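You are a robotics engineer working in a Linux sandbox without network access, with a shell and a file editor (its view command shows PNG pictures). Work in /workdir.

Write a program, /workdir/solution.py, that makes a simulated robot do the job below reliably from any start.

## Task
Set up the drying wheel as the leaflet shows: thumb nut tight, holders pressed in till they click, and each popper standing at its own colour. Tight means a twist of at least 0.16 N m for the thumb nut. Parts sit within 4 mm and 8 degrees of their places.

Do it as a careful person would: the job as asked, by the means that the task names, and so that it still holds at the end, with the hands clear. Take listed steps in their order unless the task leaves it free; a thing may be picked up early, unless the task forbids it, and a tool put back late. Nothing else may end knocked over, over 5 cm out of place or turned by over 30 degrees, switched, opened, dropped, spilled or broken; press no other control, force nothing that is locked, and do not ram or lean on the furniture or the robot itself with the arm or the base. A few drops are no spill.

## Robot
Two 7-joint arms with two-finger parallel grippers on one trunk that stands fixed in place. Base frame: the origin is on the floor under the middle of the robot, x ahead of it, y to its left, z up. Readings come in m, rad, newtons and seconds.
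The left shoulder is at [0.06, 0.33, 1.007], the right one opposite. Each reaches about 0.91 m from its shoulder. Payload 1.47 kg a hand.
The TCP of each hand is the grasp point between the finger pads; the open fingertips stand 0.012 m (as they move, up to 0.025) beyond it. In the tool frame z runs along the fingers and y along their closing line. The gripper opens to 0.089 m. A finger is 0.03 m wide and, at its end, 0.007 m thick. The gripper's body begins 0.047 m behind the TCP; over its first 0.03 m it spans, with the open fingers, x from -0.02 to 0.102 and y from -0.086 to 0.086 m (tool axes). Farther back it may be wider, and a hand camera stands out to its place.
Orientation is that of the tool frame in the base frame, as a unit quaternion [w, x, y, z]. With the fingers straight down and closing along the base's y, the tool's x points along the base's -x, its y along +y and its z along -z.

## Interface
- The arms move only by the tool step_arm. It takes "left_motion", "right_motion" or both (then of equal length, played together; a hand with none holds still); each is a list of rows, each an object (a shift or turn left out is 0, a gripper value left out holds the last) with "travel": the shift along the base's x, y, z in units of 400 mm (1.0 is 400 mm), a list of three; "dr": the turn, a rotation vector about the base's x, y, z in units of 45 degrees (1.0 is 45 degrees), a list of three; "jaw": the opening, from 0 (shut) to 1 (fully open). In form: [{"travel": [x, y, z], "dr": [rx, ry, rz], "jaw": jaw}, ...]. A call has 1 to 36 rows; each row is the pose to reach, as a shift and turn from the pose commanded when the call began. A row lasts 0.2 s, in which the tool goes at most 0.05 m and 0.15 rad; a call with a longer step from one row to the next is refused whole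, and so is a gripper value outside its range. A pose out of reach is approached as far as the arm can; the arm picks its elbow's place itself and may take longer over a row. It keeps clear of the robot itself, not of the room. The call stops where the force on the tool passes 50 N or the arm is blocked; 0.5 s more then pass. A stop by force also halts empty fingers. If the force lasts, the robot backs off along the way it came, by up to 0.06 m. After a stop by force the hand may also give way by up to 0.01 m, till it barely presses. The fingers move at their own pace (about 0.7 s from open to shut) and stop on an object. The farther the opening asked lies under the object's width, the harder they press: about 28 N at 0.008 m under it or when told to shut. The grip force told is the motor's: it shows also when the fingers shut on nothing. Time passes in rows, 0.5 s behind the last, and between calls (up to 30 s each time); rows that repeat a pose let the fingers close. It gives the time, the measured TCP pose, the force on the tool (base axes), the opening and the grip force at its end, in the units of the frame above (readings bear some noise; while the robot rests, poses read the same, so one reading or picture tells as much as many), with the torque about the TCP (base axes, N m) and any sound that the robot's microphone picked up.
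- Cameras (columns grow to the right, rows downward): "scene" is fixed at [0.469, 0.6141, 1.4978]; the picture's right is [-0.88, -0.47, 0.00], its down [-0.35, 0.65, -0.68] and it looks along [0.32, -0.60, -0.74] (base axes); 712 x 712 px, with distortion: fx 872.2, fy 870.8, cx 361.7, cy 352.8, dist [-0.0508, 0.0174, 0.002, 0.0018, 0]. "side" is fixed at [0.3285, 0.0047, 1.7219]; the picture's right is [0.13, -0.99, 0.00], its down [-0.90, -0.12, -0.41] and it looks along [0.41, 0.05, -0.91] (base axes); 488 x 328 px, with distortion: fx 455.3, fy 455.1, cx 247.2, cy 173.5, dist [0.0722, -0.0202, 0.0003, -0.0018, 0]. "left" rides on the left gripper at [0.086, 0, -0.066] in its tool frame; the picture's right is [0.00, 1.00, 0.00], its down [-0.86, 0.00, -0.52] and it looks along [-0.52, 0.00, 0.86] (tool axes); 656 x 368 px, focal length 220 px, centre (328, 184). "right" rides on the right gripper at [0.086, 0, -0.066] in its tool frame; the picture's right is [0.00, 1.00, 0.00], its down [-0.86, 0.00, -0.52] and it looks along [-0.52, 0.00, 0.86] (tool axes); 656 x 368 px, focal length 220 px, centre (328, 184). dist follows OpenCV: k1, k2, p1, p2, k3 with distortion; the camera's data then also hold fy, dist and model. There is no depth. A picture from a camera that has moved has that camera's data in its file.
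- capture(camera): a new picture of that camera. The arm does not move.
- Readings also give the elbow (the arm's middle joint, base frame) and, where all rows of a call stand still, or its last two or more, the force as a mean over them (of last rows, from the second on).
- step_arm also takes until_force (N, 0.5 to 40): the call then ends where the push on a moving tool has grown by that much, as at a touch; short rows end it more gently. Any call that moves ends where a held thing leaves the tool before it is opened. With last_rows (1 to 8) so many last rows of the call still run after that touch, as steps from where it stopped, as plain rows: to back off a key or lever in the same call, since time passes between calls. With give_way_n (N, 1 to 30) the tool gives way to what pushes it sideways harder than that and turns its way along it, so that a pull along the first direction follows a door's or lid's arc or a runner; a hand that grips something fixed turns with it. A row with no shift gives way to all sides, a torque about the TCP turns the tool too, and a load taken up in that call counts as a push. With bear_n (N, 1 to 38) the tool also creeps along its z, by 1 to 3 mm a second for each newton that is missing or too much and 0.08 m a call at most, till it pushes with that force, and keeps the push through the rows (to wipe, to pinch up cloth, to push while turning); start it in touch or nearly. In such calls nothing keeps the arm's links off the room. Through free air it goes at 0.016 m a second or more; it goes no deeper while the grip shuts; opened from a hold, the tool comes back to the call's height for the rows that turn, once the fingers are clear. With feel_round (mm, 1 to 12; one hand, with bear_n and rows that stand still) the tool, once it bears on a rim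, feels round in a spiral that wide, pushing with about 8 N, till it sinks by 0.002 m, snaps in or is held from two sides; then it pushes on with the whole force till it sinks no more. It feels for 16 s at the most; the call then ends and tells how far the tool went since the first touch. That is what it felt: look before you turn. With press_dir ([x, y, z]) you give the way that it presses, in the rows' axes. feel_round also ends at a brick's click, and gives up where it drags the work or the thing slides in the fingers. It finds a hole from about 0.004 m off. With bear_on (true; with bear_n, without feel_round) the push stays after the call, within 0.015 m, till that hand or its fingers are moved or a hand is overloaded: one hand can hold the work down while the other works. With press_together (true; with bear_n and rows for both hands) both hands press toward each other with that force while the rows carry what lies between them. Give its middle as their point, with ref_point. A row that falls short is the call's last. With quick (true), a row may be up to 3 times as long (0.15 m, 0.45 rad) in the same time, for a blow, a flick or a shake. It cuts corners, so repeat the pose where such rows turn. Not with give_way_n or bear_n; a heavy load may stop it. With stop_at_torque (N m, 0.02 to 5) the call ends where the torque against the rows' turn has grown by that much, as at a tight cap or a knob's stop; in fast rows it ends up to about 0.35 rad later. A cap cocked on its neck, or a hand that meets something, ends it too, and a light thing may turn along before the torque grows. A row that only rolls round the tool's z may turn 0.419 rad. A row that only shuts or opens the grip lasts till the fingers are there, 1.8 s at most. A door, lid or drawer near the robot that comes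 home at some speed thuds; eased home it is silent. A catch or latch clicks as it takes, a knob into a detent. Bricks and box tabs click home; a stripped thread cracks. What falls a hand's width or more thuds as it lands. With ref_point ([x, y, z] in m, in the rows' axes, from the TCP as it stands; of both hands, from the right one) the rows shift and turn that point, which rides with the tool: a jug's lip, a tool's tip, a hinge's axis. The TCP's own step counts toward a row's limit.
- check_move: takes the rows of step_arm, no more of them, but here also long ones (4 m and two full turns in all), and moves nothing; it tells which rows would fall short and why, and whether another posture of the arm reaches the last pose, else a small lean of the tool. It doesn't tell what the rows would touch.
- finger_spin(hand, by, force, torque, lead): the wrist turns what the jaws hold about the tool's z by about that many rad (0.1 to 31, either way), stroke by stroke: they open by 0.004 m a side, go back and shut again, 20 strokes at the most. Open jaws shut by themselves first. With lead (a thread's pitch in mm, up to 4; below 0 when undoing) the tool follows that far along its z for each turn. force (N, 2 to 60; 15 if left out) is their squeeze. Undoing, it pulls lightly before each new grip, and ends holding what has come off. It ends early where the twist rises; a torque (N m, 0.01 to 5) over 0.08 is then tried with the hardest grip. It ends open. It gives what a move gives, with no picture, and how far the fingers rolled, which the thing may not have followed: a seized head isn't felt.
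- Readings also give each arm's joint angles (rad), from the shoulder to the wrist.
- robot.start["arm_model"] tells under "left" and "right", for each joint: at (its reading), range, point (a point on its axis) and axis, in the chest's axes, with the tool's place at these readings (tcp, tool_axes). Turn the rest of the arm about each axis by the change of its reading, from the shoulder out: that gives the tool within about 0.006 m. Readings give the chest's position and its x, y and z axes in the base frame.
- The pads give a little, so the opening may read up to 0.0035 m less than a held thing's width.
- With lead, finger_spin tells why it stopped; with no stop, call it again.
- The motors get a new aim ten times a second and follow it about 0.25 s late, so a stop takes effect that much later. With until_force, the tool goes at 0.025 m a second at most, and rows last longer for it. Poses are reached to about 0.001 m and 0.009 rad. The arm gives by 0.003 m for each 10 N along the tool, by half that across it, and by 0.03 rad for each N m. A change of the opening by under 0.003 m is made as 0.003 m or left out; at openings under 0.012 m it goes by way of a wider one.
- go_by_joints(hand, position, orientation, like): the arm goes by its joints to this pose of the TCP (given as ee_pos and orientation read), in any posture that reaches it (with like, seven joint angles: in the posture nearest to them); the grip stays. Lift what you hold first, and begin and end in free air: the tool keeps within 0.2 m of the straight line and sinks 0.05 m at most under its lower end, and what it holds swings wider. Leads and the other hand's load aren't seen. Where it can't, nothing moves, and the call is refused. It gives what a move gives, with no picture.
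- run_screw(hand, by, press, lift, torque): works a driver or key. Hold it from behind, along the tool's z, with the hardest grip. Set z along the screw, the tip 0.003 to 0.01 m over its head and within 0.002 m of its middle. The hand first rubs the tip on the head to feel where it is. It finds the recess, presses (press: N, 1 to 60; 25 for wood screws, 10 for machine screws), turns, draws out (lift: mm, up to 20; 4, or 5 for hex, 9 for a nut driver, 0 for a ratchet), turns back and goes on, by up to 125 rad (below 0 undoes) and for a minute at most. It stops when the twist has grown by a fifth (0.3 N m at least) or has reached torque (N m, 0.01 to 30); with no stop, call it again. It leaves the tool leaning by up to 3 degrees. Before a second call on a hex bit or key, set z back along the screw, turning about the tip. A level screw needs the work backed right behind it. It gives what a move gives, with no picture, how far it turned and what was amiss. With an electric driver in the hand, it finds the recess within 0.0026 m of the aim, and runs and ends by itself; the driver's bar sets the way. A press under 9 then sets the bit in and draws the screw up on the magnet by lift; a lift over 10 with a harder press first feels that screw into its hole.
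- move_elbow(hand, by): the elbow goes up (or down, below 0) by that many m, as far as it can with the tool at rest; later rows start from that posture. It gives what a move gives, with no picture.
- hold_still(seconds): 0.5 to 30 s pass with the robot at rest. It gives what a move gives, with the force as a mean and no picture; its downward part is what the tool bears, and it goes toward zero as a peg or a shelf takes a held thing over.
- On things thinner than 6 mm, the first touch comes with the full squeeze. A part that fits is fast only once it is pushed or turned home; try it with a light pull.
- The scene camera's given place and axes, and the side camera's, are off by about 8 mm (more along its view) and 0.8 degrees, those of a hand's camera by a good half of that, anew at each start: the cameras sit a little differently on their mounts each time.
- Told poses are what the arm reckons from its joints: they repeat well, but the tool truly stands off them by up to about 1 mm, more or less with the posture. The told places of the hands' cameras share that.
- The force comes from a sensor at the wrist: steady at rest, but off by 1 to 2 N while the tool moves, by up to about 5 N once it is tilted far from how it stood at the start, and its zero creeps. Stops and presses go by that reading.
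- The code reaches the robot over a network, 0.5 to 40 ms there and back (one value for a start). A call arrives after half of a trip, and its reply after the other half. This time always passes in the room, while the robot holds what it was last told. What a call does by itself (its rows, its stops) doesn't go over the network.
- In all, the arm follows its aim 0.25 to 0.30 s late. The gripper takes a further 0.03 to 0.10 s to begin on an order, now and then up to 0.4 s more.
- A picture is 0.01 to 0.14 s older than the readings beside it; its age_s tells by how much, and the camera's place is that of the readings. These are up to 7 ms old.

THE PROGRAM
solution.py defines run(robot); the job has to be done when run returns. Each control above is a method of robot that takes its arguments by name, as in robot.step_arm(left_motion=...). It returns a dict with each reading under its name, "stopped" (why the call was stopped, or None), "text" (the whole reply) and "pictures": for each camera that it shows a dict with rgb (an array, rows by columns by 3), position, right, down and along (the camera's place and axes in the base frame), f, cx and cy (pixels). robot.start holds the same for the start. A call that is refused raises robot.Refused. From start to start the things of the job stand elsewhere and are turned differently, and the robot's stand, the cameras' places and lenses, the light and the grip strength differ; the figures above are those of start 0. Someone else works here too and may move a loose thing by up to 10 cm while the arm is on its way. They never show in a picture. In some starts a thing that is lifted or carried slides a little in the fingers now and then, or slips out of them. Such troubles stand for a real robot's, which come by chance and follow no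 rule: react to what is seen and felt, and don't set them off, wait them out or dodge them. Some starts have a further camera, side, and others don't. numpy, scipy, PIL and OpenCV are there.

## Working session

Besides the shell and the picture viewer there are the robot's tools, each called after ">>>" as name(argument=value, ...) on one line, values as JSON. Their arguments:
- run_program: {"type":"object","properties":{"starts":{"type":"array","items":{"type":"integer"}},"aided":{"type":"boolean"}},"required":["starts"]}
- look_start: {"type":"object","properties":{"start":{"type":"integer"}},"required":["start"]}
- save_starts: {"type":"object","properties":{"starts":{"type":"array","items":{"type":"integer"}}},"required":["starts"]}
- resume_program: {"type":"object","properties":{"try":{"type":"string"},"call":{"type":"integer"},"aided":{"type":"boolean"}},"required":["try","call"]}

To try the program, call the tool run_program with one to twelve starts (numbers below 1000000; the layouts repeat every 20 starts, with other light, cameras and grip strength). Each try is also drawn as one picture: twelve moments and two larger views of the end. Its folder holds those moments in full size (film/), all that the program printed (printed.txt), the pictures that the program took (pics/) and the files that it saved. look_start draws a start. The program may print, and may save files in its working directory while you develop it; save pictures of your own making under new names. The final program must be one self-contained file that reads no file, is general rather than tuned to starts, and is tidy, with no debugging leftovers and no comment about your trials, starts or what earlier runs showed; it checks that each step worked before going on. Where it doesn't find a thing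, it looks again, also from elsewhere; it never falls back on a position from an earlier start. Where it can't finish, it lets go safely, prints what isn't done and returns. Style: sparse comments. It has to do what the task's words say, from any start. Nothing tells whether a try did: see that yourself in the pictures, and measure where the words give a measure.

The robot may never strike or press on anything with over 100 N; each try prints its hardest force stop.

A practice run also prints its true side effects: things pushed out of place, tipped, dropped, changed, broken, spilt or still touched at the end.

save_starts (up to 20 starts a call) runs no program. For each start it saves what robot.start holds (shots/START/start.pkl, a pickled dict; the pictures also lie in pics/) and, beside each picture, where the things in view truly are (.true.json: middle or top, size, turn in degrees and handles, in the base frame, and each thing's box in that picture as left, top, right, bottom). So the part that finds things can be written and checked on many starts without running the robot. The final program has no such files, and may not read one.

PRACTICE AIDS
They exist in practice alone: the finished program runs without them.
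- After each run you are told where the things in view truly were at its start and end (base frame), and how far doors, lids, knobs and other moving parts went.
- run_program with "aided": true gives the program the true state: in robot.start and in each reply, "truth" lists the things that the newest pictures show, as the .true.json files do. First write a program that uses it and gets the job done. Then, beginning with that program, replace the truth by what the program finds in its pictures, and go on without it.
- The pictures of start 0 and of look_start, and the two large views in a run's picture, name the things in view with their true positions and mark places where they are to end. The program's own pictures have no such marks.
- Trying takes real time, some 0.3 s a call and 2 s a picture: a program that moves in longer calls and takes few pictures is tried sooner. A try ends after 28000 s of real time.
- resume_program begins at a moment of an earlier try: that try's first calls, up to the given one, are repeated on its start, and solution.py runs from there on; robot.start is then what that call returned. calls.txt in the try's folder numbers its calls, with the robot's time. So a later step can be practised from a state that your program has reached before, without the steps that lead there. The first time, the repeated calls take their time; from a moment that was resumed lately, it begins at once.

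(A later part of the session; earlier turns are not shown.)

```bash
cd /workdir; cat dev/p1_vision.py
```

```text
"""Set up the drying wheel: wheel, clamp collar, thumb nut, six holders, six poppers."""
import copy
from collections import namedtuple
from dataclasses import dataclass, field
from itertools import combinations, product

import cv2
import numpy as np
from scipy.ndimage import gaussian_filter1d
from scipy.optimize import least_squares, linear_sum_assignment
from scipy.spatial import ConvexHull
from scipy.spatial.transform import Rotation as Rot

UP = np.array([0.0, 0.0, 1.0])


class Trouble(Exception):
    """A step did not work."""


# ---------------------------------------------------------------- geometry

def level(angle):
    return np.array([np.cos(angle), np.sin(angle), 0.0])


def wrap(angle):
    return (angle + np.pi) % (2 * np.pi) - np.pi


def apart(a, b):
    return float(np.hypot(a[0] - b[0], a[1] - b[1]))


def circle(centre, radius, count):
    angles = np.arange(count) * 2 * np.pi / count
    return np.asarray(centre) + radius * np.stack([np.cos(angles), np.sin(angles), 0 * angles], -1)


def block(half_x, half_y, heights):
    """Points that fill a box."""
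    rows = (np.linspace(-half, half, int(half / 0.004) + 2) for half in (half_x, half_y))
    return np.array(list(product(*rows, heights)))


@dataclass
class Pose:
    at: np.ndarray
    turn: Rot = field(default_factory=Rot.identity)

    def __call__(self, points):
        return self.turn.apply(points) + self.at

    def __mul__(self, other):
        return Pose(self(other.at), self.turn * other.turn)

    def inverse(self):
        return Pose(-self.turn.inv().apply(self.at), self.turn.inv())

    def shifted(self, shift):
        return Pose(self.at + shift, self.turn)

    @property
    def axis(self):
        return self.turn.apply(UP)

    @property
    def tilt(self):
        return float(np.arccos(np.clip(self.axis[2], -1, 1)))

    @property
    def yaw(self):
        x = self.turn.apply([1, 0, 0])
        return float(np.arctan2(x[1], x[0]))

    @property
    def heading(self):
        return float(np.arctan2(*self.axis[1::-1]))


def upright(at, yaw=0.0):
    return Pose(np.array(at, float), Rot.from_euler('z', yaw))


# ---------------------------------------------------------------- the kit (sizes in m)

SEAT_CIRCLE, RING_RADIUS, WHEEL_RADIUS, DISC_HEIGHT, HUB_HEIGHT = 0.065, 0.0162, 0.085, 0.008, 0.016
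PIN_OFFSET, PIN_HEIGHT, SHAFT_HEIGHT, THREAD_PITCH_MM = 0.013, 0.008, 0.041, 1.25
HOLDER_BODY, PEG_DEPTH = 0.022, 0.015
SEATS = np.array([SEAT_CIRCLE * level(np.radians(30 + 60 * k)) for k in range(6)])


@dataclass(eq=False)
class Shape:
    """A round part, with its origin in the middle of its upper face."""
    name: str
    rims: list          # circles (centre, radius) on that face
    solids: list        # convex lathe profiles of (z, radius)
    rest: float         # height of that face over the mat as the kit is laid out
    width: float = 0.0  # where it is gripped
    dip: float = 0.0    # how far under that face the fingertips go
    under: tuple = ()   # circles on its lowest face
    housing: tuple = ()  # further convex pieces, as points
    outlined: bool = True

    @property
    def length(self):
        return -self.solids[-1][-1][0]

    @property
    def crown(self):
        return self.solids[0][0][0]

    @property
    def radius(self):
        return np.linalg.norm(np.vstack(self.hulls())[:, :2], axis=1).max()

    @property
    def middle(self):
        return (self.crown - self.length) / 2 * UP

    def girth(self, heights):
        """The diameter at these heights."""
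        return 2 * np.interp(heights, *np.vstack(self.solids)[::-1].T)

    def hulls(self, extra=0.0):
        return [*(np.vstack([circle((0, 0, z), r + extra, 16 + int(200 * r)) for z, r in profile])
                  for profile in self.solids), *self.housing]

    def posed(self, middle, tilt, heading=0.0):
        """The pose with its middle at a point and its axis tipped toward the heading."""
        return Pose(np.array(middle), Rot.from_euler('ZY', [heading, tilt])) * Pose(-self.middle)


def tube(top, bottom, radius):
    return [(top, radius), (bottom, radius)]


def rims(*radii, z=0.0):
    return [((0, 0, z), radius) for radius in radii]


MOTOR = Shape('motor', rims(0.0196), [tube(SHAFT_HEIGHT, 0, 0.004), tube(0, -0.012, 0.02)],
              rest=0.062, housing=(block(0.056, 0.056, (-0.012, -0.036, -0.06)),), outlined=False)
WHEEL = Shape('wheel', [(seat, RING_RADIUS) for seat in SEATS],
              [tube(HUB_HEIGHT, 0, 0.021), tube(0, -DISC_HEIGHT, WHEEL_RADIUS)],
              rest=DISC_HEIGHT, width=0.042, dip=-0.003, outlined=False)
COLLAR = Shape('clamp collar', rims(0.0117, 0.005), [tube(0, -0.008, 0.0117)], rest=0.008, width=0.0235, dip=0.006)
NUT = Shape('thumb nut', rims(0.01575, 0.0044), [tube(0, -0.01, 0.01575), tube(-0.01, -0.016, 0.0098)],
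            rest=0.016, width=0.032, dip=0.012, under=rims(0.0098, 0.0044, z=-0.016))
HOLDER = Shape('holder', rims(0.009, 0.0054), [tube(0, -HOLDER_BODY, 0.009), tube(-HOLDER_BODY, -0.03, 0.0045)],
               rest=0.034, width=0.018, dip=0.018, under=rims(0.0045, z=-0.03))
POPPER = Shape('popper', rims(0.0102),
               [[(0, 0.0102), (-0.012, 0.0108), (-0.03, 0.011), (-0.046, 0.0099), (-0.062, 0.0077), (-0.078, 0.0046)],
                tube(-0.078, -0.1, 0.0037)], rest=0.104, width=0.022, dip=0.034)
RACKS = {HOLDER: (0.015, 0.012), POPPER: (0.017, 0.018)}  # margin round the holes, height


@dataclass(eq=False)
class Part:
    shape: Shape
    pose: Pose
    colour: np.ndarray = None
    home: Pose = None   # where it was last picked up
    lost: bool = False
    tries: int = 0
    misses: list = field(default_factory=list)  # tool poses from which it could not be gripped

    @property
    def middle(self):
        return self.pose(self.shape.middle)

    @property
    def foot(self):
        return np.vstack(self.hulls())[:, 2].min()

    def hulls(self, extra=0.0):
        return [self.pose(hull) for hull in self.shape.hulls(extra)]

    def cloud(self):
        rings = list(self.shape.housing)
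        for profile in self.shape.solids:
            heights, radii = np.array(profile[::-1]).T
            for z in np.linspace(heights[0], heights[-1], int(np.ptp(heights) / 0.012) + 2):
                for radius in np.arange(np.interp(z, heights, radii), 0, -0.02):
                    rings.append(circle((0, 0, z), radius, 8 + int(400 * radius)))
        return self.pose(np.vstack(rings))


# ---------------------------------------------------------------- seeing

class View:
    """A hand camera's picture. mount is the camera's true pose in its told frame."""

    def __init__(self, picture, mount, white, fingers):
        self.rgb = picture['rgb'].astype(np.float32) / np.float32(white)
        axes = np.array([picture['right'], picture['down'], picture['along']], float).T
        self.told = Pose(np.array(picture['position'], float), Rot.from_matrix(axes))
        self.focal = picture['f']
        self.middle = np.array([picture['cx'], picture['cy']]) - 0.5
        camera = self.told * mount
        self.eye, self.axes = camera.at, camera.turn.as_matrix()
        self.free = np.zeros(self.rgb.shape[:2], np.uint8)
        self.free[2:-2, 2:-2] = 1
        self.hide(fingers)

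    def hide(self, hulls):
        for hull in hulls:
            corners = np.clip(self.project(hull), -5000, 5000)
            cv2.fillConvexPoly(self.free, cv2.convexHull(corners.round().astype(np.int32)), 0)

    def past(self, parts, height):
        """The same view without what these parts cover where they rise above this height."""
        view = copy.copy(self)
        view.free = self.free.copy()
        view.hide(hull for part in parts for hull in part.hulls(0.001) if hull[:, 2].max() > height + 0.004)
        return view

    def project(self, points):
        local = (np.asarray(points) - self.eye) @ self.axes
        return self.focal * local[..., :2] / np.maximum(local[..., 2:], 1e-3) + self.middle

    def sample(self, pixels):
        grid = np.clip(pixels, -9, 9999).astype(np.float32).reshape(-1, pixels.shape[-2], 2)
        colours = cv2.remap(self.rgb, grid, None, cv2.INTER_CUBIC, borderMode=cv2.BORDER_REPLICATE)
        return np.maximum(colours, 0).reshape(pixels.shape[:-1] + (3,))

    def shows(self, pixels):
        index = np.clip(pixels.round(), 0, np.array(self.free.shape[::-1]) - 1).astype(int)
        return self.free[index[..., 1], index[..., 0]] > 0

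    def colour(self, points):
        """Median colour of the points that are in sight, or None."""
        pixels = self.project(points)
        seen = self.shows(pixels)
        return np.median(self.sample(pixels)[seen], axis=0) + 1 if seen.mean() > 0.3 else None


class Plan:
    """Views redrawn as one map of the edges in a horizontal plane; the steepest views count most."""

    def __init__(self, views, centre, half, cell):
        steps = np.arange(-half, half + cell / 2, cell)
        self.points = np.stack(np.broadcast_arrays(centre[0] + steps[None], centre[1] + steps[:, None], centre[2]), -1)
        grain, total = 0, 1e-9
        for view in views:
            pixels, ray = view.project(self.points), view.eye - self.points
            seen = view.shows(pixels)
            shade = cv2.GaussianBlur(np.log(view.sample(pixels) + 12), (0, 0), 0.9)
            gx, gy = (cv2.Sobel(shade, cv2.CV_32F, *d, scale=1 / 8) for d in ((1, 0), (0, 1)))
            power = (gx * gx + gy * gy).sum(2)
            floor = 4 * np.median(power[seen]) + 2e-5 if seen.any() else 1.0
            weight = seen * (ray[..., 2] ** 2 / (ray * ray).sum(2)) ** 6
            grain = grain + np.array([(gx * gx - gy * gy).sum(2), (2 * gx * gy).sum(2)]) * weight / (power + floor)
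            total = total + weight
        self.cell, self.grain = cell, (grain / total).astype(np.float32)

    def likeness(self, starts, ends):
        """For each cell, how much of a figure of these lines round it is edge (at most 1)."""
        reach = int(np.abs([starts, ends]).max() / self.cell) + 2
        kernel = np.zeros((3, 2 * reach + 1, 2 * reach + 1), np.float32)
        for start, end in zip(starts[:, :2] / self.cell + reach, ends[:, :2] / self.cell + reach):
            angle = 2 * np.arctan2(*(end - start)[::-1])
            x, y = np.linspace(start, end, int(2 * apart(start, end)) + 1).round().astype(int).T
            for layer, value in zip(kernel, (-np.cos(angle), -np.sin(angle), 1)):
                np.add.at(layer, (y, x), value)
        return sum(cv2.filter2D(grain, -1, layer / kernel[2].sum()) for grain, layer in zip(self.grain, kernel))

    def roundness(self, radius):
        """For each cell, how much of a circle of this radius round it is edge (at most 1)."""
        reach = int(radius / self.cell) + 3
        y, x = np.mgrid[-reach:reach + 1, -reach:reach + 1]
        band = np.exp(-0.5 * ((np.hypot(x, y) - radius / self.cell) / 0.6) ** 2)
        angle = 2 * np.arctan2(y, x)
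        return sum(cv2.filter2D(grain, -1, (band * wave(angle) / band.sum()).astype(np.float32))
                   for grain, wave in zip(self.grain, (np.cos, np.sin)))

    def peaks(self, score, least, most=30):
        tops = np.argwhere((score >= cv2.dilate(score, np.ones((7, 7), np.uint8))) & (score > least))
        return sorted(map(tuple, tops), key=lambda top: -score[top])[:most]


def outline(view, shape, pose):
    """Points (in the part's frame) and picture normals of the edges that the part should show."""
    points, normals, covers = [], [], []

    def add(ring):
        pixels = view.project(pose(ring))
        along = np.roll(pixels, -1, 0) - np.roll(pixels, 1, 0)
        normal = np.stack([along[:, 1], -along[:, 0]], -1) / (np.linalg.norm(along, axis=1)[:, None] + 1e-9)
        keep = view.shows(pixels)
        for cover in covers:
            keep &= [cv2.pointPolygonTest(cover, tuple(pixel), True) < -1 for pixel in pixels]
        points.append(ring[keep])
        normals.append(normal[keep])

    def cover(ring):
        covers.append(cv2.convexHull(view.project(pose(ring)).astype(np.float32)))

    eye = pose.inverse()(view.eye)
    steep = abs(eye[2]) > 0.3 * np.linalg.norm(eye)
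    face = (shape.rims if eye[2] > 0 else shape.under) if steep else []
    for centre, radius in face:
        add(circle(centre, radius, 40 if radius > 0.006 else 24))
    if face:
        cover(circle(*face[0], 40))
    for profile in shape.solids[::1 if eye[2] > 0 else -1] if shape.outlined else ():
        knots = np.vstack([circle((0, 0, z), r, 48) for z, r in profile])
        pixels = view.project(pose(knots)).astype(np.float32)
        order = cv2.convexHull(pixels, returnPoints=False)[:, 0]
        order = np.append(order, order[0])
        path = np.append(0, np.cumsum(np.linalg.norm(np.diff(pixels[order], axis=0), axis=1)))
        marks = np.linspace(0, path[-1], int(np.clip(path[-1] / 2.5, 32, 120)), endpoint=False)
        add(np.stack([np.interp(marks, path, knots[order, k]) for k in range(3)], -1))
        cover(knots)
    return np.vstack(points), np.vstack(normals)


def nearest_edges(view, pixels, normals, width):
    """Offsets along the normals to the clearest edge within width pixels; nan where there is none."""
    steps = np.arange(-width - 1, width + 1.01, 0.25)
    strips = np.sqrt(view.sample(pixels[:, None] + steps[None, :, None] * normals[:, None]) + 4)
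    slope = np.linalg.norm(gaussian_filter1d(strips, 2.5, axis=1, order=1), axis=2) * 4
    crest = np.zeros_like(slope)
    inner = slope[:, 1:-1]
    crest[:, 1:-1] = inner * (inner > slope[:, :-2]) * (inner >= slope[:, 2:])
    best = np.clip((crest * np.exp(-0.5 * (steps / width) ** 2)).argmax(1), 1, len(steps) - 2)
    before, top, after = (slope[np.arange(len(best)), best + k] for k in (-1, 0, 1))
    offset = steps[best] + 0.125 * (before - after) / np.minimum(before - 2 * top + after, -1e-6)
    return np.where((crest[np.arange(len(best)), best] > 0.4) & (np.abs(offset) <= width + 0.5), offset, np.nan)


def track(views, shape, start, freedom, widths=(4, 2.5, 1.5, 1.5)):
    """Fit a part's edges. Each row of freedom is one standard deviation of (shift, turn) from start.
    Gives the pose and the share of edge points that were met."""
    def posed(x):
        change = x @ freedom
        return Pose(start.at + change[:3], Rot.from_rotvec(change[3:]) * start.turn)

    x, met = np.zeros(len(freedom)), 0.0
    for width in widths:
        pose, matches, expected = posed(x), [], 0
        for view in views:
            points, normals = outline(view, shape, pose)
            if len(points):
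                pixels = view.project(pose(points))
                offset = nearest_edges(view, pixels, normals, width)
                found = np.isfinite(offset)
                if found.any():
                    matches.append((view, points[found], normals[found], (pixels + offset[:, None] * normals)[found]))
                expected += len(points)
        if sum(len(match[1]) for match in matches) < 12:
            return pose, 0.0

        def misses(x):
            pose = posed(x)
            return np.concatenate([((view.project(pose(p)) - edge) * n).sum(1) for view, p, n, edge in matches])

        for _ in range(3):
            miss = misses(x)
            slope = np.stack([(misses(x + step) - miss) * 100 for step in np.eye(len(x)) / 100], -1)
            weighted = slope.T / (1 + (miss / (0.3 * width)) ** 2)
            x = x - np.linalg.solve(weighted @ slope + np.eye(len(x)), weighted @ miss + x)
        met = float((np.abs(misses(x)) < 0.7).sum() / expected)
    return posed(x), met


def best_track(views, shape, starts, freedom, widths=(4, 2.5, 1.5, 1.5)):
    """The best of the fits from several starts; the first start is preferred."""
    fits = [track(views, shape, start, freedom, widths) for start in starts]
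    return max(fits, key=lambda fit: fit[1] + 0.04 * (fit is fits[0]))


def round_faces(view, shape, centre, reach):
    """The two likeliest middles of the part's face within reach of the centre."""
    plan = Plan([view], centre, reach + shape.rims[0][1] + 0.003, 0.001)
    score = np.mean([plan.roundness(radius) for _, radius in shape.rims], axis=0)
    near = np.linalg.norm(plan.points - centre, axis=2) < reach
    return [plan.points[top] for top in plan.peaks(score * near, 0.15, 2)]


def loose(across=0.0, height=0.0, tilt=0.0, yaw=0.0):
    spread = np.diag([across, across, height, tilt, tilt, yaw])
    return spread[spread.any(1)]


def saturation(colour):
    return 1 - colour.min() / colour.max()


def unlike(a, b):
    """How far the hues of two colours differ, whatever their brightness and gloss."""
    a, b = a - a.mean(), b - b.mean()
    return float(np.linalg.norm(a / np.linalg.norm(a) - b / np.linalg.norm(b)))


def find_wheel(view, centre, half, heights):
    """The best level hexagon of seat rings in the view (its yaw up to a sixth of a turn), or None."""
    best = (0.4, None)
    for z in heights:
        plan = Plan([view], (centre[0], centre[1], z), half + WHEEL_RADIUS, 0.002)
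        rings = cv2.dilate(plan.roundness(RING_RADIUS), np.ones((3, 3), np.uint8))
        for yaw in np.radians(np.arange(0, 60, 3)):
            cells = (upright((0, 0, 0), yaw)(SEATS) / plan.cell).round().astype(int)
            score = sum(np.roll(rings, (-y, -x), (0, 1)) for x, y, _ in cells) / 6
            top = np.unravel_index(score.argmax(), score.shape)
            if score[top] > best[0]:
                best = (score[top], upright(plan.points[top], yaw))
    if best[1] is None:
        return None
    pose, _ = track([view], WHEEL, best[1], loose(0.01, 0.01, 0.02, 0.1), (6, 4))
    pose, met = track([view], WHEEL, pose, loose(0.01, 0.01, 0.05, 0.1), (2.5, 1.5))
    return pose if met > 0.55 else None


def facing_like(wheel, other):
    """The wheel's pose, counted by sixths of a turn to face as the other does."""
    return wheel * upright((0, 0, 0), round(wrap(other.yaw - wheel.yaw) / (np.pi / 3)) * np.pi / 3)


def pin_hole_facing(view, wheel):
    """The wheel's pose with its x axis through the hub's pin hole, or None."""
    turns = [wheel * upright((0, 0, 0), k * np.pi / 3) for k in range(6)]
    shades = [view.colour(pose(circle((PIN_OFFSET, 0, HUB_HEIGHT), 0.0015, 8))) for pose in turns]
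    shades = np.array([np.inf if shade is None else shade.mean() for shade in shades])
    darkest, second = np.sort(shades)[:2]
    return turns[shades.argmin()] if np.isfinite(second) and darkest < 0.8 * second else None


def pin_facing(views, flange):
    """The flange's pose with its x axis through the red drive pin, or None."""
    redness = np.zeros(120)
    for view in views:
        for z in np.linspace(0.3, 0.9, 4) * PIN_HEIGHT:
            pixels = view.project(circle(flange.at + z * UP, PIN_OFFSET, 120))
            r, g, b = (view.sample(pixels) + 8).T
            redness += view.shows(pixels) * np.clip(r / np.maximum(g, b) - 1.3, 0, 0.7) / (4 * len(views))
    pointer = redness ** 2 @ circle((0, 0, 0), 1, 120)
    if redness.max() < 0.2 or np.linalg.norm(pointer) < 0.9 * (redness ** 2).sum():
        return None
    return upright(flange.at, np.arctan2(pointer[1], pointer[0]))


def face_colour(view, shape, pose):
    return view.colour(pose(circle((0, 0, 0), 0.75 * shape.rims[0][1], 20)))


def resembles(view, shape, pose):
    """Whether the shades of a round thing are those of this kind of part."""
    if shape is MOTOR:
        return pin_facing([view], pose) is not None
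    face, hole = face_colour(view, shape, pose), view.colour(pose(circle((0, 0, 0), 0.002, 8)))
    if face is None or hole is None:
        return False
    if shape is POPPER:
        return saturation(face) > 0.3
    if shape is NUT:
        around = view.colour(pose(circle((0, 0, 0), 0.024, 24)))
        return saturation(face) < 0.35 and around is not None and face.mean() < 1.1 * around.mean()
    return saturation(face) < 0.35 and face.mean() > 1.5 * hole.mean()


def find_parts(views, shape, centre, half):
    """Upright parts of this kind with their faces at the centre's height, the clearest first.
    Where there are several views, the best three count."""
    plans = [Plan([view], centre, half, 0.001) for view in views]
    scores = [np.mean([plan.roundness(radius) for _, radius in shape.rims], axis=0) for plan in plans]
    found = []
    for top in plans[0].peaks(np.sort(scores, axis=0)[-3:].mean(0), 0.2):
        point = plans[0].points[top]
        near = [view for view in views if view.shows(view.project(point))]
        near = sorted(near, key=lambda view: apart(view.eye, point))[:4]
        if len(near) >= min(len(views), 2) and any(resembles(view, shape, upright(point)) for view in near):
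            pose, _ = track(near, shape, upright(point), loose(0.002, 0.001), (2, 1.5, 1.5))
            mets = [edges_met([view], shape, pose, 0.9) * resembles(view, shape, pose) for view in near]
            shares = sorted(met.sum() / max(len(met), 32) for met in mets)
            found.append((np.mean(shares[-3:]), pose))
    return [pose for share, pose in sorted(found, key=lambda item: -item[0]) if share > 0.45]


def guesses(views, shape, centre, half):
    """Poses of a part that has a round face, or its axis, in the level plane through the centre."""
    plan, poses = Plan(views, centre, half, 0.002 if shape is POPPER else 0.001), []
    for tilt, circles in ((0, shape.rims), (np.pi, shape.under)):
        if circles:
            score = np.mean([plan.roundness(radius) for _, radius in circles], axis=0)
            poses += [shape.posed(plan.points[top] + shape.middle, tilt) for top in plan.peaks(score, 0.3, 3)]
    side = np.array([(0, r, z) for profile in shape.solids for z, r in profile])
    corners = np.vstack([side, side[::-1] * (1, -1, 1)])
    headings = np.radians(np.arange(0, 360, 5 if shape is POPPER else 10))
    figures = [shape.posed((0, 0, 0), np.pi / 2, heading)(corners) for heading in headings]
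    scores = np.array([plan.likeness(figure, np.roll(figure, 1, 0)) for figure in figures])
    return poses + [shape.posed(plan.points[top], np.pi / 2, headings[scores[:, top[0], top[1]].argmax()])
                    for top in plan.peaks(scores.max(0), 0.25, 6)]


def edges_met(views, shape, pose, within=0.7):
    """For each edge point that the part should show, whether it is there within so many pixels."""
    met = [np.zeros(0, bool)]
    for view in views:
        points, normals = outline(view, shape, pose)
        if len(points):
            met.append(np.abs(nearest_edges(view, view.project(pose(points)), normals, 1.5)) < within)
    return np.concatenate(met)


def evidence(views, earlier, shape, pose):
    """How surely the views show the part, and not something that the earlier views show there too."""
    now, before = edges_met(views, shape, pose), edges_met(earlier, shape, pose)
    chance = max(0.35, 1.5 * before.sum() / (len(before) + 20))
    return (now.sum() - chance * len(now)) / np.sqrt(len(now) + 50)


def head_colour(views, shape, pose):
    """The median colour of the part's upper end, or None."""
    points = pose(np.vstack([circle((0, 0, -z), shape.width / 4, 8) for z in np.linspace(0, 0.7 * shape.dip, 6)]))
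    colours = [colour for view in views if (colour := view.colour(points)) is not None]
    return np.median(colours, axis=0) if colours else None


def camera_mount(sightings):
    """The camera's mount error and the wheel's pose from (view, wheel as seen) pairs.
    Also gives the misfit, in units of what the arm's own errors explain."""
    first = sightings[0][1]

    def unpack(x):
        wheel = Pose(first.at + x[6:9], Rot.from_rotvec(x[9:]) * upright(UP, first.yaw).turn)
        return Pose(x[:3], Rot.from_rotvec(x[3:6])), wheel

    def misses(x):
        mount, wheel = unpack(x)
        rows = [x[:3] / (0.004, 0.004, 0.01), x[3:6] / 0.005, x[9:11] / 0.002]
        for view, seen in sightings:
            off = wheel.inverse() * view.told * mount * view.told.inverse() * facing_like(seen, first)
            rows += [off.at / 0.0006, off.turn.as_rotvec() / 0.004]
        return np.concatenate(rows)

    fit = least_squares(misses, np.zeros(12), x_scale=1e-3)
    return *unpack(fit.x), float(np.sqrt(np.mean(fit.fun[8:] ** 2)))
```

```bash
cd /workdir; cat dev/p2_hand.py
```

```text
# ---------------------------------------------------------------- the hands

CAMERA_AT = np.array([0.086, 0.0, -0.066])
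CAMERA_AXIS = np.array([-0.5172, 0.0, 0.8559])
CAMERA_DOWN = np.radians(31)  # the lean at which the camera looks straight down
FINGERS_DOWN = Rot.from_quat([1, 0, 0, 0])
FULL_GAP = 0.089


def attitude(head, lean, roll=0.0):
    """head is the side that the camera is on; lean tips the fingers toward it."""
    return Rot.from_euler('ZYX', [head, -lean, roll]) * FINGERS_DOWN


def fingertip(gap):
    """How far the fingertips stand beyond the TCP at this opening."""
    return np.sqrt(0.055 ** 2 - (gap / 2 - 0.0088) ** 2) - 0.030


def finger_hulls(gap):
    """Corner points of the convex pieces of both fingers, in the tool frame."""
    tip, pad = fingertip(gap), gap / 2
    blade = [(0.0155, pad, pad + 0.0075, tip + 0.0005), (0.0165, pad, pad + 0.013, tip - 0.038)]
    knuckle = [(0.019, pad, pad + 0.022, tip - 0.036), (0.019, pad, pad + 0.042, tip - 0.058),
               (0.019, 0.012, 0.05, -0.085)]
    return [np.array([(sx * x, side * y, z) for x, near, far, z in piece for sx in (-1, 1) for y in (near, far)])
            for piece in (blade, knuckle) for side in (-1, 1)]


def hand_boxes(gap):
    """Opposite corners of boxes round the fingers, palm, camera and wrist, in the tool frame."""
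    tip, pad = fingertip(gap), gap / 2
    boxes = np.array([[(-0.0155, 0, tip - 0.014), (0.0155, pad + 0.008, tip)],
                      [(-0.016, 0, tip - 0.038), (0.016, pad + 0.012, tip - 0.014)],
                      [(-0.019, 0, tip - 0.043), (0.019, pad + 0.024, tip - 0.036)],
                      [(-0.019, 0, tip - 0.051), (0.019, pad + 0.032, tip - 0.043)],
                      [(-0.02, 0, -0.077), (0.02, pad + 0.042, tip - 0.051)],
                      [(0.0, 0, -0.1), (0.105, 0.025, -0.047)],
                      [(-0.04, 0, -0.25), (0.04, 0.06, -0.077)]])
    boxes[:, 0, 1] = -boxes[:, 1, 1]
    return boxes


def clearance(tool, gap, points):
    """The least distance from the points to the hand; below zero inside it."""
    boxes = hand_boxes(gap)
    beyond = np.abs(tool.inverse()(points)[:, None] - boxes.mean(1)) - (boxes[:, 1] - boxes[:, 0]) / 2
    return float((np.linalg.norm(np.maximum(beyond, 0), axis=2) + np.minimum(beyond.max(2), 0)).min(initial=1))


def lowest(tool, gap):
    """The height of the hand's lowest corner."""
    return tool.at[2] + (hand_boxes(gap) * tool.turn.inv().apply(UP)).min(1).sum(1).min()


def aimed(point, distance, head, lean):
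    """The tool pose at which the camera has the point in its middle."""
    turn = attitude(head, lean)
    return Pose(point - turn.apply(CAMERA_AT + distance * CAMERA_AXIS), turn)


def grip_on(shape, lean):
    """The tool's pose in the frame of an upright part that it holds."""
    tips = 0.015 * abs(np.sin(lean)) - shape.dip
    half = min(shape.crown - tips, 0.024) / 2
    turn = attitude(0, lean)
    return Pose((tips + half) * UP - turn.apply(UP) * (fingertip(shape.width) - half / np.cos(lean)), turn)


def odd_grips(part):
    """Grips on a part however it lies, as (flaw, tool pose, the part's pose in the tool frame, width)."""
    shape, floor = part.shape, part.foot
    lie = shape.posed(part.middle, part.pose.tilt, part.pose.heading)
    spine = np.arange(-0.0005, -shape.length, -0.001)[:, None] * UP
    girths, enough = shape.girth(spine[:, 2]), min(-shape.solids[0][-1][0], 0.02)
    stations = np.arange(-min(-shape.solids[0][-1][0], 0.04) / 2, -shape.length, -0.035)
    kinds = [(attitude(0, lean), z * UP, float(shape.girth(z)))
             for lean, z in product(np.radians(np.arange(-180, 180, 10)), stations)]
    if shape is HOLDER:
        kinds += [(attitude(0, 0, roll), shape.middle, shape.length) for roll in (-np.pi / 2, np.pi / 2)]
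    for (turn, station, width), spin in product(kinds, np.radians(np.arange(0, 360, 10))):
        pose, tip = lie * upright((0, 0, 0), spin), fingertip(width)
        _, across, along = (pose.turn * turn).as_matrix()[2]
        if along > -0.4 or abs(across) > 0.55:
            continue
        for aside in np.arange(-0.024, 0.025, 0.004):
            seat = Pose(station - turn.apply((aside, 0, tip)), turn)
            seat = seat * Pose(min((floor + 0.0012 - lowest(pose * seat, width)) / along, 0.016) * UP)
            x, _, z = seat.inverse()(spine).T
            depth = np.clip(np.minimum(0.0155 - np.abs(x), tip - z) / 0.004, 0, 1)
            girth = girths[depth > 0].max(initial=0)
            hold = min(0.001 * depth[girths > girth - 0.002].sum() / enough, depth.max())
            if hold > 0.25:
                flaw = 3 * (1 - hold) + 20 * abs(aside) + 2 * abs(across) + 3 * (1 + along) - 20 * station[2]
                yield flaw, pose * seat, seat.inverse(), width if width > shape.width + 0.003 else girth


def heard(reply, sound):
    return any(line.startswith('heard') and sound in line for line in reply['text'].splitlines())


class Hand:
    def __init__(self, robot, side):
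        self.robot, self.side = robot, side
        self.sign = 1 if side == 'left' else -1
        self.shoulder = np.add(robot.start['chest position'], robot.start['arm_model'][side]['point'][0])
        self.mount, self.white = Pose(np.zeros(3)), np.ones(3)
        self.mat = None  # the mat's height as this hand's camera measures it
        self.load, self.grip, self.grip_gap, self.clicked = None, None, 0.0, False
        self.read(robot.start)

    def read(self, reply):
        w, x, y, z = reply[self.side + '_orientation']
        self.tool = Pose(np.array(reply[self.side + '_ee_pos'], float), Rot.from_quat([x, y, z, w]))
        self.gap, self.joints = reply[self.side + '_finger_gap'], reply[self.side + '_joint angles']
        self.force = np.array(reply[self.side + '_contact_force'], float)
        self.clicked |= heard(reply, 'snap') or heard(reply, 'click')
        if self.load:
            self.load.pose = self.tool * self.grip
            if self.gap < 0.5 * self.grip_gap:
                part, self.load = self.load, None
                part.lost = True
                raise Trouble('the %s slipped out of the fingers' % part.shape.name)
        return reply

    def look(self):
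        picture = self.robot.capture(camera=self.side)['pictures'][self.side]
        return View(picture, self.mount, self.white, [self.tool(hull) for hull in finger_hulls(self.gap)])

    def bearing(self, point):
        return float(np.arctan2(point[1] - self.shoulder[1], point[0] - self.shoulder[0]))

    def spare_reach(self, tool):
        wrist = tool((0, 0, -0.247)) - self.shoulder
        return 0.6488 - float(np.hypot(wrist[2], np.hypot(wrist[0], wrist[1]) - 0.076))

    def within_reach(self, tool):
        while self.spare_reach(tool) < 0.004:
            tool = tool.shifted(-0.005 * level(self.bearing(tool.at)))
        return tool

    def angles(self, tool):
        """Head, lean and roll, with the head counted within the range of the wrist."""
        head, pitch, roll = (tool.turn * FINGERS_DOWN).as_euler('ZYX')
        middle = self.bearing(tool.at)
        return np.array([middle + wrap(head - middle), -pitch, roll])

    def play(self, rows, **options):
        return self.read(self.robot.step_arm(**{self.side + '_motion': rows}, **options))

    def move(self, goal, gap=None, stride=0.04, settle=0, **options):
        """Go straight to the goal. Tells whether something stopped the hand."""
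        start, angles = self.tool, self.angles(self.tool)
        shift, swing = goal.at - start.at, self.angles(goal) - angles
        count = int(max(np.linalg.norm(shift) / stride, np.abs(swing).sum() / 0.14)) + 1
        if count + settle > 36 or abs(swing[0]) > 2.8:
            midway = Pose(start.at + shift / 2, attitude(*(angles + swing / 2)))
            return self.move(midway, gap, stride, **options) or self.move(goal, gap, stride, settle, **options)
        rows = []
        for share in np.minimum(np.arange(1, count + settle + 1) / count, 1):
            turn = attitude(*(angles + share * swing)) * start.turn.inv()
            rows.append({'travel': (share * shift / 0.4).tolist(), 'dr': (turn.as_rotvec() / (np.pi / 4)).tolist()})
            if gap is not None:
                rows[-1]['jaw'] = gap / FULL_GAP
        return bool(self.play(rows, **options)['stopped'])

    def go(self, goal, gap=None, exact=False, **options):
        """A move through free air."""
        if self.move(goal, gap, settle=2 if exact else 1, **options):
            raise Trouble('the %s hand was stopped on its way' % self.side)
        if exact and np.linalg.norm(goal.at - self.tool.at) > 0.0003:
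            self.move(goal, settle=1)
        if np.linalg.norm(goal.at - self.tool.at) > 0.01:
            raise Trouble('the %s hand fell short of its goal' % self.side)

    def unfold(self, goal):
        """Go to the goal in the posture that keeps the joints far from their ends over the table."""
        x, y, z, w = goal.turn.as_quat().tolist()
        self.read(self.robot.go_by_joints(hand=self.side, position=goal.at.tolist(), orientation=[w, x, y, z],
                                          like=[-0.3, 0.4, 0, 1.4, 0, 1.3, 0]))

    def jaws(self, gap):
        self.play([{'jaw': gap / FULL_GAP}] * 2)

    def feel_round(self, force):
        """Bear down and search for the hole in a small spiral."""
        self.play([{'travel': [0, 0, 0]}] * 5, bear_n=force, press_dir=[0, 0, -1], feel_round=3)

    def nudge(self, shift, turn=np.zeros(3)):
        """Change the commanded pose, which a push holds apart from the measured one, and come to rest."""
        count = int(np.linalg.norm(shift) / 0.004) + 1
        return self.play([{'travel': (share * shift / 0.4).tolist(), 'dr': (share * turn / (np.pi / 4)).tolist()}
                          for share in np.minimum(np.arange(1, count + 3) / count, 1)])

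    def press(self, most, deepest):
        """Push straight down in small steps until a click, the force most or the height deepest.
        The arm would give and tip under the load, so each step also works against that."""
        start, rest, told, turned = self.tool, self.force, np.zeros(3), np.zeros(3)
        flat, outward = np.array([1, 1, 0]), level(self.bearing(start.at))
        way = -(UP + 0.7 * start.axis * flat + 0.08 * outward)
        for _ in range(25):
            push = self.force - rest
            if self.clicked or push[2] > most or self.tool.at[2] < deepest:
                break
            shift = 0.0035 * way + (0.0002 * push + 0.5 * (start.at - self.tool.at)) * flat
            turn = 0.8 * (start.turn * self.tool.turn.inv()).as_rotvec() + 0.003 * np.cross(UP, outward)
            told, turned = told + shift, turned + turn
            if self.nudge(shift, turn)['stopped']:
                return
        self.nudge(self.tool.at - start.at - told + 0.0001 * max(self.force[2] - rest[2], 0) * UP, -turned)

    def hold(self, part):
        self.load, self.grip, self.grip_gap = part, self.tool.inverse() * part.pose, self.gap

    def release(self, gap):
        self.load = None
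        self.jaws(gap)

    def placing(self, pose):
        """The tool pose that puts the load at this pose."""
        return pose * self.grip.inverse()
```

```bash
cd /workdir; sed -n 1,310p dev/p3_job.py
```

```text
# ---------------------------------------------------------------- the job

# Where the camera looks down from (x, y), in rounds; later rounds are for what has not been found.
LOOKOUTS = [[(0.60, -0.15), (0.72, -0.15), (0.76, 0.05), (0.74, 0.18), (0.66, 0.24), (0.58, 0.18), (0.62, 0.02)],
            [(0.48, -0.28), (0.48, -0.08), (0.48, 0.12), (0.60, -0.36), (0.76, -0.28)]]
# Head (from the arm's bearing) and lean in degrees, and distance, of the looks that calibrate a camera.
CALIBRATION_LOOKS = [(0, 31, 0.24), (-65, 12, 0.18), (0, 31, 0.18), (0, 8, 0.18), (65, 12, 0.18), (110, 0, 0.18),
                     (-110, 0, 0.18)]
ATTEMPTS = 5
TWIST = 0.25     # N m on the thumb nut
OPENING = 0.018  # how much wider than a part the fingers open
PLACING_LEANS = np.radians(np.arange(-20, 71, 10))

Pick = namedtuple('Pick', 'cost hand tool grip width gap')


def standing(base, point, yaw):
    """The pose at a point of the base, square to it and facing yaw."""
    return base * upright(point, yaw - base.yaw)


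def rack_between(a, b):
    """Points on top of the rack that two neighbours stand in, with heights over the mat."""
    (margin, height), (x, y, _) = RACKS[a.shape], b.pose.at - a.pose.at
    middle = upright((a.pose.at + b.pose.at) * (0.5, 0.5, 0), np.arctan2(y, x))
    return middle(block(np.hypot(x, y) / 2 + margin, margin, [height]))


def distance_to_path(points, start, end):
    way = (end - start)[:2]
    share = np.clip((points - start)[:, :2] @ way / (way @ way + 1e-9), 0, 1)
    return np.linalg.norm((points - start)[:, :2] - share[:, None] * way, axis=1)


class Job:
    def __init__(self, robot):
        self.robot = robot
        self.hands = [Hand(robot, 'right'), Hand(robot, 'left')]
        self.busy = None
        self.mat = None
        self.parts = []
        self.wheel = self.motor = None
        self.ring_colours = self.popper_for = None
        self.kit = self.racks = self.first_views = None
        self.mounted = []
        self.seated, self.standing = {}, {}

    # ---- moving about

    def others(self, *parts):
        return [part for part in self.parts if part not in parts]

    def spares(self, shape):
        return [part for part in self.parts if part.shape is shape and part not in self.mounted]

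    def passing_height(self, start, goal, load=None, grip=None):
        """A TCP height at which the hand and its load clear everything between two poses."""
        wrists = [tool(-0.12 * UP) for tool in (start, goal)]
        lanes = [(start.at, goal.at, 0.1, 0.045),
                 (*wrists, 0.1, 0.06 + 0.12 * max(start.axis[2], goal.axis[2]))]
        if load:
            hanging = np.vstack([tool.turn.apply(grip(hull)) for tool in (start, goal) for hull in load.shape.hulls()])
            lanes.append((start.at, goal.at, np.hypot(*hanging.T[:2]).max() + 0.022, 0.015 - hanging[:, 2].min()))
        points = np.vstack([hull for part in self.others(load) for hull in part.hulls()] + [np.zeros(3)])
        return max(self.mat + 0.15, *(points[distance_to_path(points, a, b) < width, 2].max(initial=0) + margin
                                      for a, b, width, margin in lanes))

    def travel(self, hand, goal, gap=None):
        """Up, across and, feeling the way, down."""
        height = self.passing_height(hand.tool, goal, hand.load, hand.grip)
        if hand.tool.at[2] < height - 0.002:
            hand.go(hand.within_reach(hand.tool.shifted((height - hand.tool.at[2]) * UP)))
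        hand.go(hand.within_reach(goal.shifted((height - goal.at[2]) * UP)) if goal.at[2] < height else goal, gap)
        if goal.at[2] < height:
            hand.go(goal, stride=0.005, until_force=10)

    def park(self, hand):
        goal = Pose(hand.shoulder + 0.5 * level(0.3 * hand.sign) + 0.03 * UP, attitude(0, 0))
        if hand.tool.at[2] < goal.at[2] - 0.06:
            self.travel(hand, goal)
        if hand.joints[1] < 0:
            hand.unfold(goal)
        elif apart(hand.tool.at, goal.at) > 0.01:
            hand.go(goal)

    def use(self, hand):
        """Give this hand the table to itself."""
        if self.busy is not hand:
            self.park(self.hands[hand is self.hands[0]])
            self.park(hand)
            self.busy = hand
        if self.wheel and hand.mat is None:
            self.calibrate(hand)
        if self.wheel:
            for part in self.others(*self.mounted, self.wheel):
                part.pose = part.pose.shifted((hand.mat - self.mat) * UP)
            self.mat = hand.mat

    def look_down(self, hand, point, distance):
        """A picture from straight above, or from as near to that as the arm reaches."""
        tool = aimed(np.array(point), distance, 0.5 * hand.bearing(point), CAMERA_DOWN)
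        if self.mat is None:
            hand.go(hand.within_reach(tool))
        else:
            tool = tool.shifted(max(self.passing_height(tool, tool) - tool.at[2], 0) * UP)
            self.travel(hand, hand.within_reach(tool), FULL_GAP)
        return hand.look()

    # ---- finding things

    def search_wheel(self):
        for x, y in sum(LOOKOUTS, []):
            hand = self.hands[y > 0]
            self.use(hand)
            view = self.look_down(hand, (x, y, hand.shoulder[2]), 0.12)
            heights = np.arange(0.6, 0.9, 0.015) if self.mat is None else self.mat + np.arange(-0.01, 0.1, 0.015)
            pose = find_wheel(view, view.eye, 0.3, heights)
            if pose:
                return pose
        raise Trouble('the wheel is not in sight')

    def calibrate(self, hand):
        """Measure how the hand's camera sits on its mount, from several looks at the wheel."""
        hand.mount, hand.white = Pose(np.zeros(3)), np.ones(3)
        centre, sightings = self.wheel.pose.at, []
        for head, lean, distance in CALIBRATION_LOOKS:
            head = hand.bearing(centre) - hand.sign * np.radians(head)
            tool = hand.within_reach(aimed(centre, distance, head, np.radians(lean)))
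            if sightings:
                hand.go(tool)
            else:
                self.travel(hand, tool, FULL_GAP)
            view = hand.look()
            seen = find_wheel(view, centre, 0.04, centre[2] + np.arange(-0.024, 0.025, 0.008))
            if seen:
                sightings.append((view, seen))
                centre = sightings[0][1].at
            if len(sightings) == 6:
                break
        if len(sightings) < 4:
            raise Trouble('the wheel is not where it was seen')
        mount, pose, misfit = camera_mount(sightings)
        if misfit > 1.5:
            raise Trouble('the looks at the wheel do not agree')
        view, seen = sightings[0]
        white = view.colour(seen(circle((0, 0, 0), 0.038, 36)))
        hand.mount, hand.white = mount, white / white.mean()
        hand.mat = pose.at[2] - DISC_HEIGHT - MOTOR.rest * (self.wheel in self.mounted)
        self.wheel.pose = facing_like(pose, self.wheel.pose)

    def meet_wheel(self):
        pose = self.search_wheel()
        self.mat = pose.at[2] - DISC_HEIGHT
        self.wheel = Part(WHEEL, pose)
        self.parts = [self.wheel]
        hand = min(self.hands, key=lambda hand: apart(hand.shoulder, pose.at))
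        self.use(hand)
        self.read_wheel(hand)

    def read_wheel(self, hand):
        """Find the wheel's pin hole and the colours of its rings."""
        for distance in (0.2, 0.26):
            view = self.look_down(hand, self.wheel.pose.at, distance)
            pose = find_wheel(view, self.wheel.pose.at, 0.11, [self.mat + DISC_HEIGHT])
            pose = pose and pin_hole_facing(view, pose)
            colours = pose and [view.colour(pose(circle(seat, 0.012, 24))) for seat in SEATS]
            if colours and all(colour is not None for colour in colours):
                self.wheel.pose, self.ring_colours = upright(pose.at, pose.yaw), colours
                return
        raise Trouble('the pin hole and rings of the wheel cannot be made out')

    def take_stock(self, wanted):
        """Look over the table until as many loose parts of each shape are seen as wanted."""
        hand, views = self.busy, []
        for lookouts in LOOKOUTS:
            views += [self.look_down(hand, (x, y, self.mat), 0.31) for x, y in lookouts]
            middle = np.mean([view.eye for view in views], axis=0)
            for shape, count in wanted.items():
                self.parts = self.others(*self.spares(shape))
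                poses = find_parts(views, shape, (middle[0], middle[1], self.mat + shape.rest), 0.42)
                for pose in poses:
                    if len(self.spares(shape)) < count and not self.taken(pose.at):
                        self.parts.append(Part(shape, pose))
                        if shape is POPPER:
                            near = [view for view in views if apart(view.eye, pose.at) < 0.25]
                            colours = [face_colour(view, shape, pose) for view in near]
                            self.parts[-1].colour = max((c for c in colours if c is not None), key=saturation)
            if all(len(self.spares(shape)) == count for shape, count in wanted.items()):
                self.first_views = [view.past(self.parts, 0) for view in views]
                return
        raise Trouble('not in sight: ' + ', '.join(s.name for s, n in wanted.items() if len(self.spares(s)) < n))

    def taken(self, point):
        """Whether a known part already stands at this place."""
        return any(apart(point, part.pose.at) < 0.8 * part.shape.radius + 0.008 for part in self.parts)

    def spot(self, views, part, point):
        """The evidence for the part near a point, however it lies, and its likeliest pose there."""
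        shape, found = part.shape, [(0.0, None)]
        views = sorted(views, key=lambda view: apart(view.eye, point))[:6]
        floors = [self.mat] + [self.wheel.pose.at[2]] * (apart(point, self.wheel.pose.at) < 0.19)
        for floor in floors:
            free = [view.past(self.others(part), floor) for view in views]
            for height in {shape.rest, *np.arange(0.003, 0.046, 0.006)}:
                centre = np.array([point[0], point[1], floor + height])
                for guess in guesses(free, shape, centre, 0.09 + shape.length / 2):
                    if self.coloured_like(part, head_colour(free, shape, guess)):
                        pose, met = track(free, shape, guess, loose(0.003, 0.003, 0.1, 0.1))
                        if met > 0.5 and not self.sunk(Part(shape, pose)):
                            found.append((evidence(free, self.first_views, shape, pose), pose))
        return max(found, key=lambda item: item[0])

    def within_kit(self, point):
        sides = ConvexHull(self.kit).equations
        return (sides[:, :2] @ point[:2] + sides[:, 2] < 0).all()

    def sunk(self, part):
        """Whether a part posed so would reach down into the wheel or the mat."""
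        disc = self.wheel.pose.at
        if apart(part.middle, disc) < WHEEL_RADIUS and part.middle[2] > disc[2] and part.foot < disc[2] - 0.003:
            return all(apart(part.middle, seat) > 0.005 for seat in self.wheel.pose(SEATS))
        return self.within_kit(part.middle) and part.foot < self.mat - 0.003

    def coloured_like(self, part, colour):
        if colour is None or (saturation(colour) > 0.3) != (part.shape is POPPER):
            return False
        return part.shape is not POPPER or part is min(self.popper_for, key=lambda other: unlike(other.colour, colour))

    def locate(self, part):
        """Look for a part that is not where it was: close by, under the wheel's rim, then everywhere."""
        if part is self.wheel:
            part.pose = self.search_wheel()
            self.read_wheel(self.busy)
            part.lost = False
            return
        here = np.append(part.pose.at[:2], min(part.pose.at[2], self.wheel.pose.at[2] + part.shape.rest))
        part.pose, views, best = upright(here), [], (2.5, None)
        for points in ([here, *circle(here, 0.1, 4)], circle(self.wheel.pose.at, 0.16, 6), *LOOKOUTS):
            views += [self.look_down(self.busy, (point[0], point[1], self.mat), 0.29) for point in points]
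            for point in points:
                if best[0] < 3.5:
                    best = max(best, self.spot(views, part, point), key=lambda found: found[0])
            if best[0] >= 3.5:
                break
        if best[1] is None:
            raise Trouble('a %s is not in sight' % part.shape.name)
        part.pose, part.lost = best[1], False

    def measure_motor(self, hand):
        flange = self.motor.pose.at
        views = [self.look_down(hand, flange, 0.19)]
        poses = find_parts(views, MOTOR, flange, 0.12)
        if not poses:
            raise Trouble('the motor is not where it was seen')
        flange = poses[0].at
        for head in (0.7, -0.7):
            tool = aimed(flange, 0.19, hand.bearing(flange) + head, np.radians(12))
            if hand.spare_reach(tool) > 0.005:
                self.travel(hand, tool)
                views.append(hand.look())
        pose, met = track(views, MOTOR, poses[0], loose(0.002, 0.002), (2, 1.5, 1.5))
        pose = pin_facing(views[:1], pose)
        if met < 0.5 or not pose:
            raise Trouble("the motor's flange and pin cannot be made out")
        self.motor.pose = pose

    def follow(self, view, part, spread=(0.003, 0.0005)):
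        """Update a part that should be about where it was. Tells whether it is."""
        view = view.past(self.others(part), part.pose.at[2])
        faces = [] if part is self.wheel else round_faces(view, part.shape, part.pose.at, 0.012)
        starts = [part.pose, *(Pose(face, part.pose.turn) for face in faces)]
        pose, met = best_track([view], part.shape, starts, loose(*spread), (6, 4, 2.5, 1.5, 1.5)[bool(faces):])
        if met < (0.55 if part is self.wheel else 0.4):
            return False
        if part is self.wheel:
            for rider in [*self.seated.values(), *self.standing.values()]:
                rider.pose = pose * part.pose.inverse() * rider.pose
        part.pose = pose
        return True

    def follow_wheel(self, view):
        if not self.follow(view, self.wheel, (0.002, 0.001, 0.01, 0.06)):
            raise Trouble('the wheel is not where it was seen')

    def follow_load(self, hand, view):
        """Measure how the load sits in the fingers, as it may have slid or tipped there."""
        part, pads = hand.load, hand.tool((0, 0, 0.015))
        across = hand.tool.turn.apply([0, 1, 0])
        ahead, arm, flat = np.cross(UP, across), part.pose.at - pads, part.shape in (COLLAR, NUT)
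        shifts = [[*shift, 0, 0, 0] for shift in (0.001 * across, 0.002 * UP, 0.001 * ahead)]
        turns = [[*np.cross(turn, arm), *turn] for turn in (0.03 * across, 0.01 * ahead, 0.03 * UP)]
        tips = [0] if flat else [0, -0.04, 0.04, -0.08, 0.08, -0.12, 0.12]
        starts = [Pose(pads - slide * UP, Rot.from_rotvec(tip * across)) * part.pose.shifted(-pads)
                  for tip, slide in product(tips, (0, 0.003, 0.006))]
        pose, met = best_track([view], part.shape, starts, np.array(shifts[:2] if flat else shifts + turns))
        if met > 0.35:
            part.pose = pose
            hand.hold(part)

    def follow_popper(self, view, seat):
        """Measure how a popper leans in its holder. Gives how far its top is off, or None if it is not there."""
        popper = self.popper_for[seat]
        foot = upright(self.seated[seat].pose.at - PEG_DEPTH * UP)
        top = foot.at + POPPER.length * UP
        view = view.past(self.others(popper), top[2] + 0.01)
        freedom = np.vstack([[[*np.cross(axis, POPPER.length * UP), *axis] for axis in 0.05 * np.eye(3)[:2]],
                             loose(0.0005, 0.0005)])
        leans = [np.cross(UP, face - top) / POPPER.length for face in round_faces(view, POPPER, top, 0.011) or [top]]
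        starts = [foot * Pose(np.zeros(3), Rot.from_rotvec(lean)) * upright(POPPER.length * UP) for lean in leans]
        pose, met = best_track([view], POPPER, starts, freedom, (2.5, 1.5, 1.5))
```

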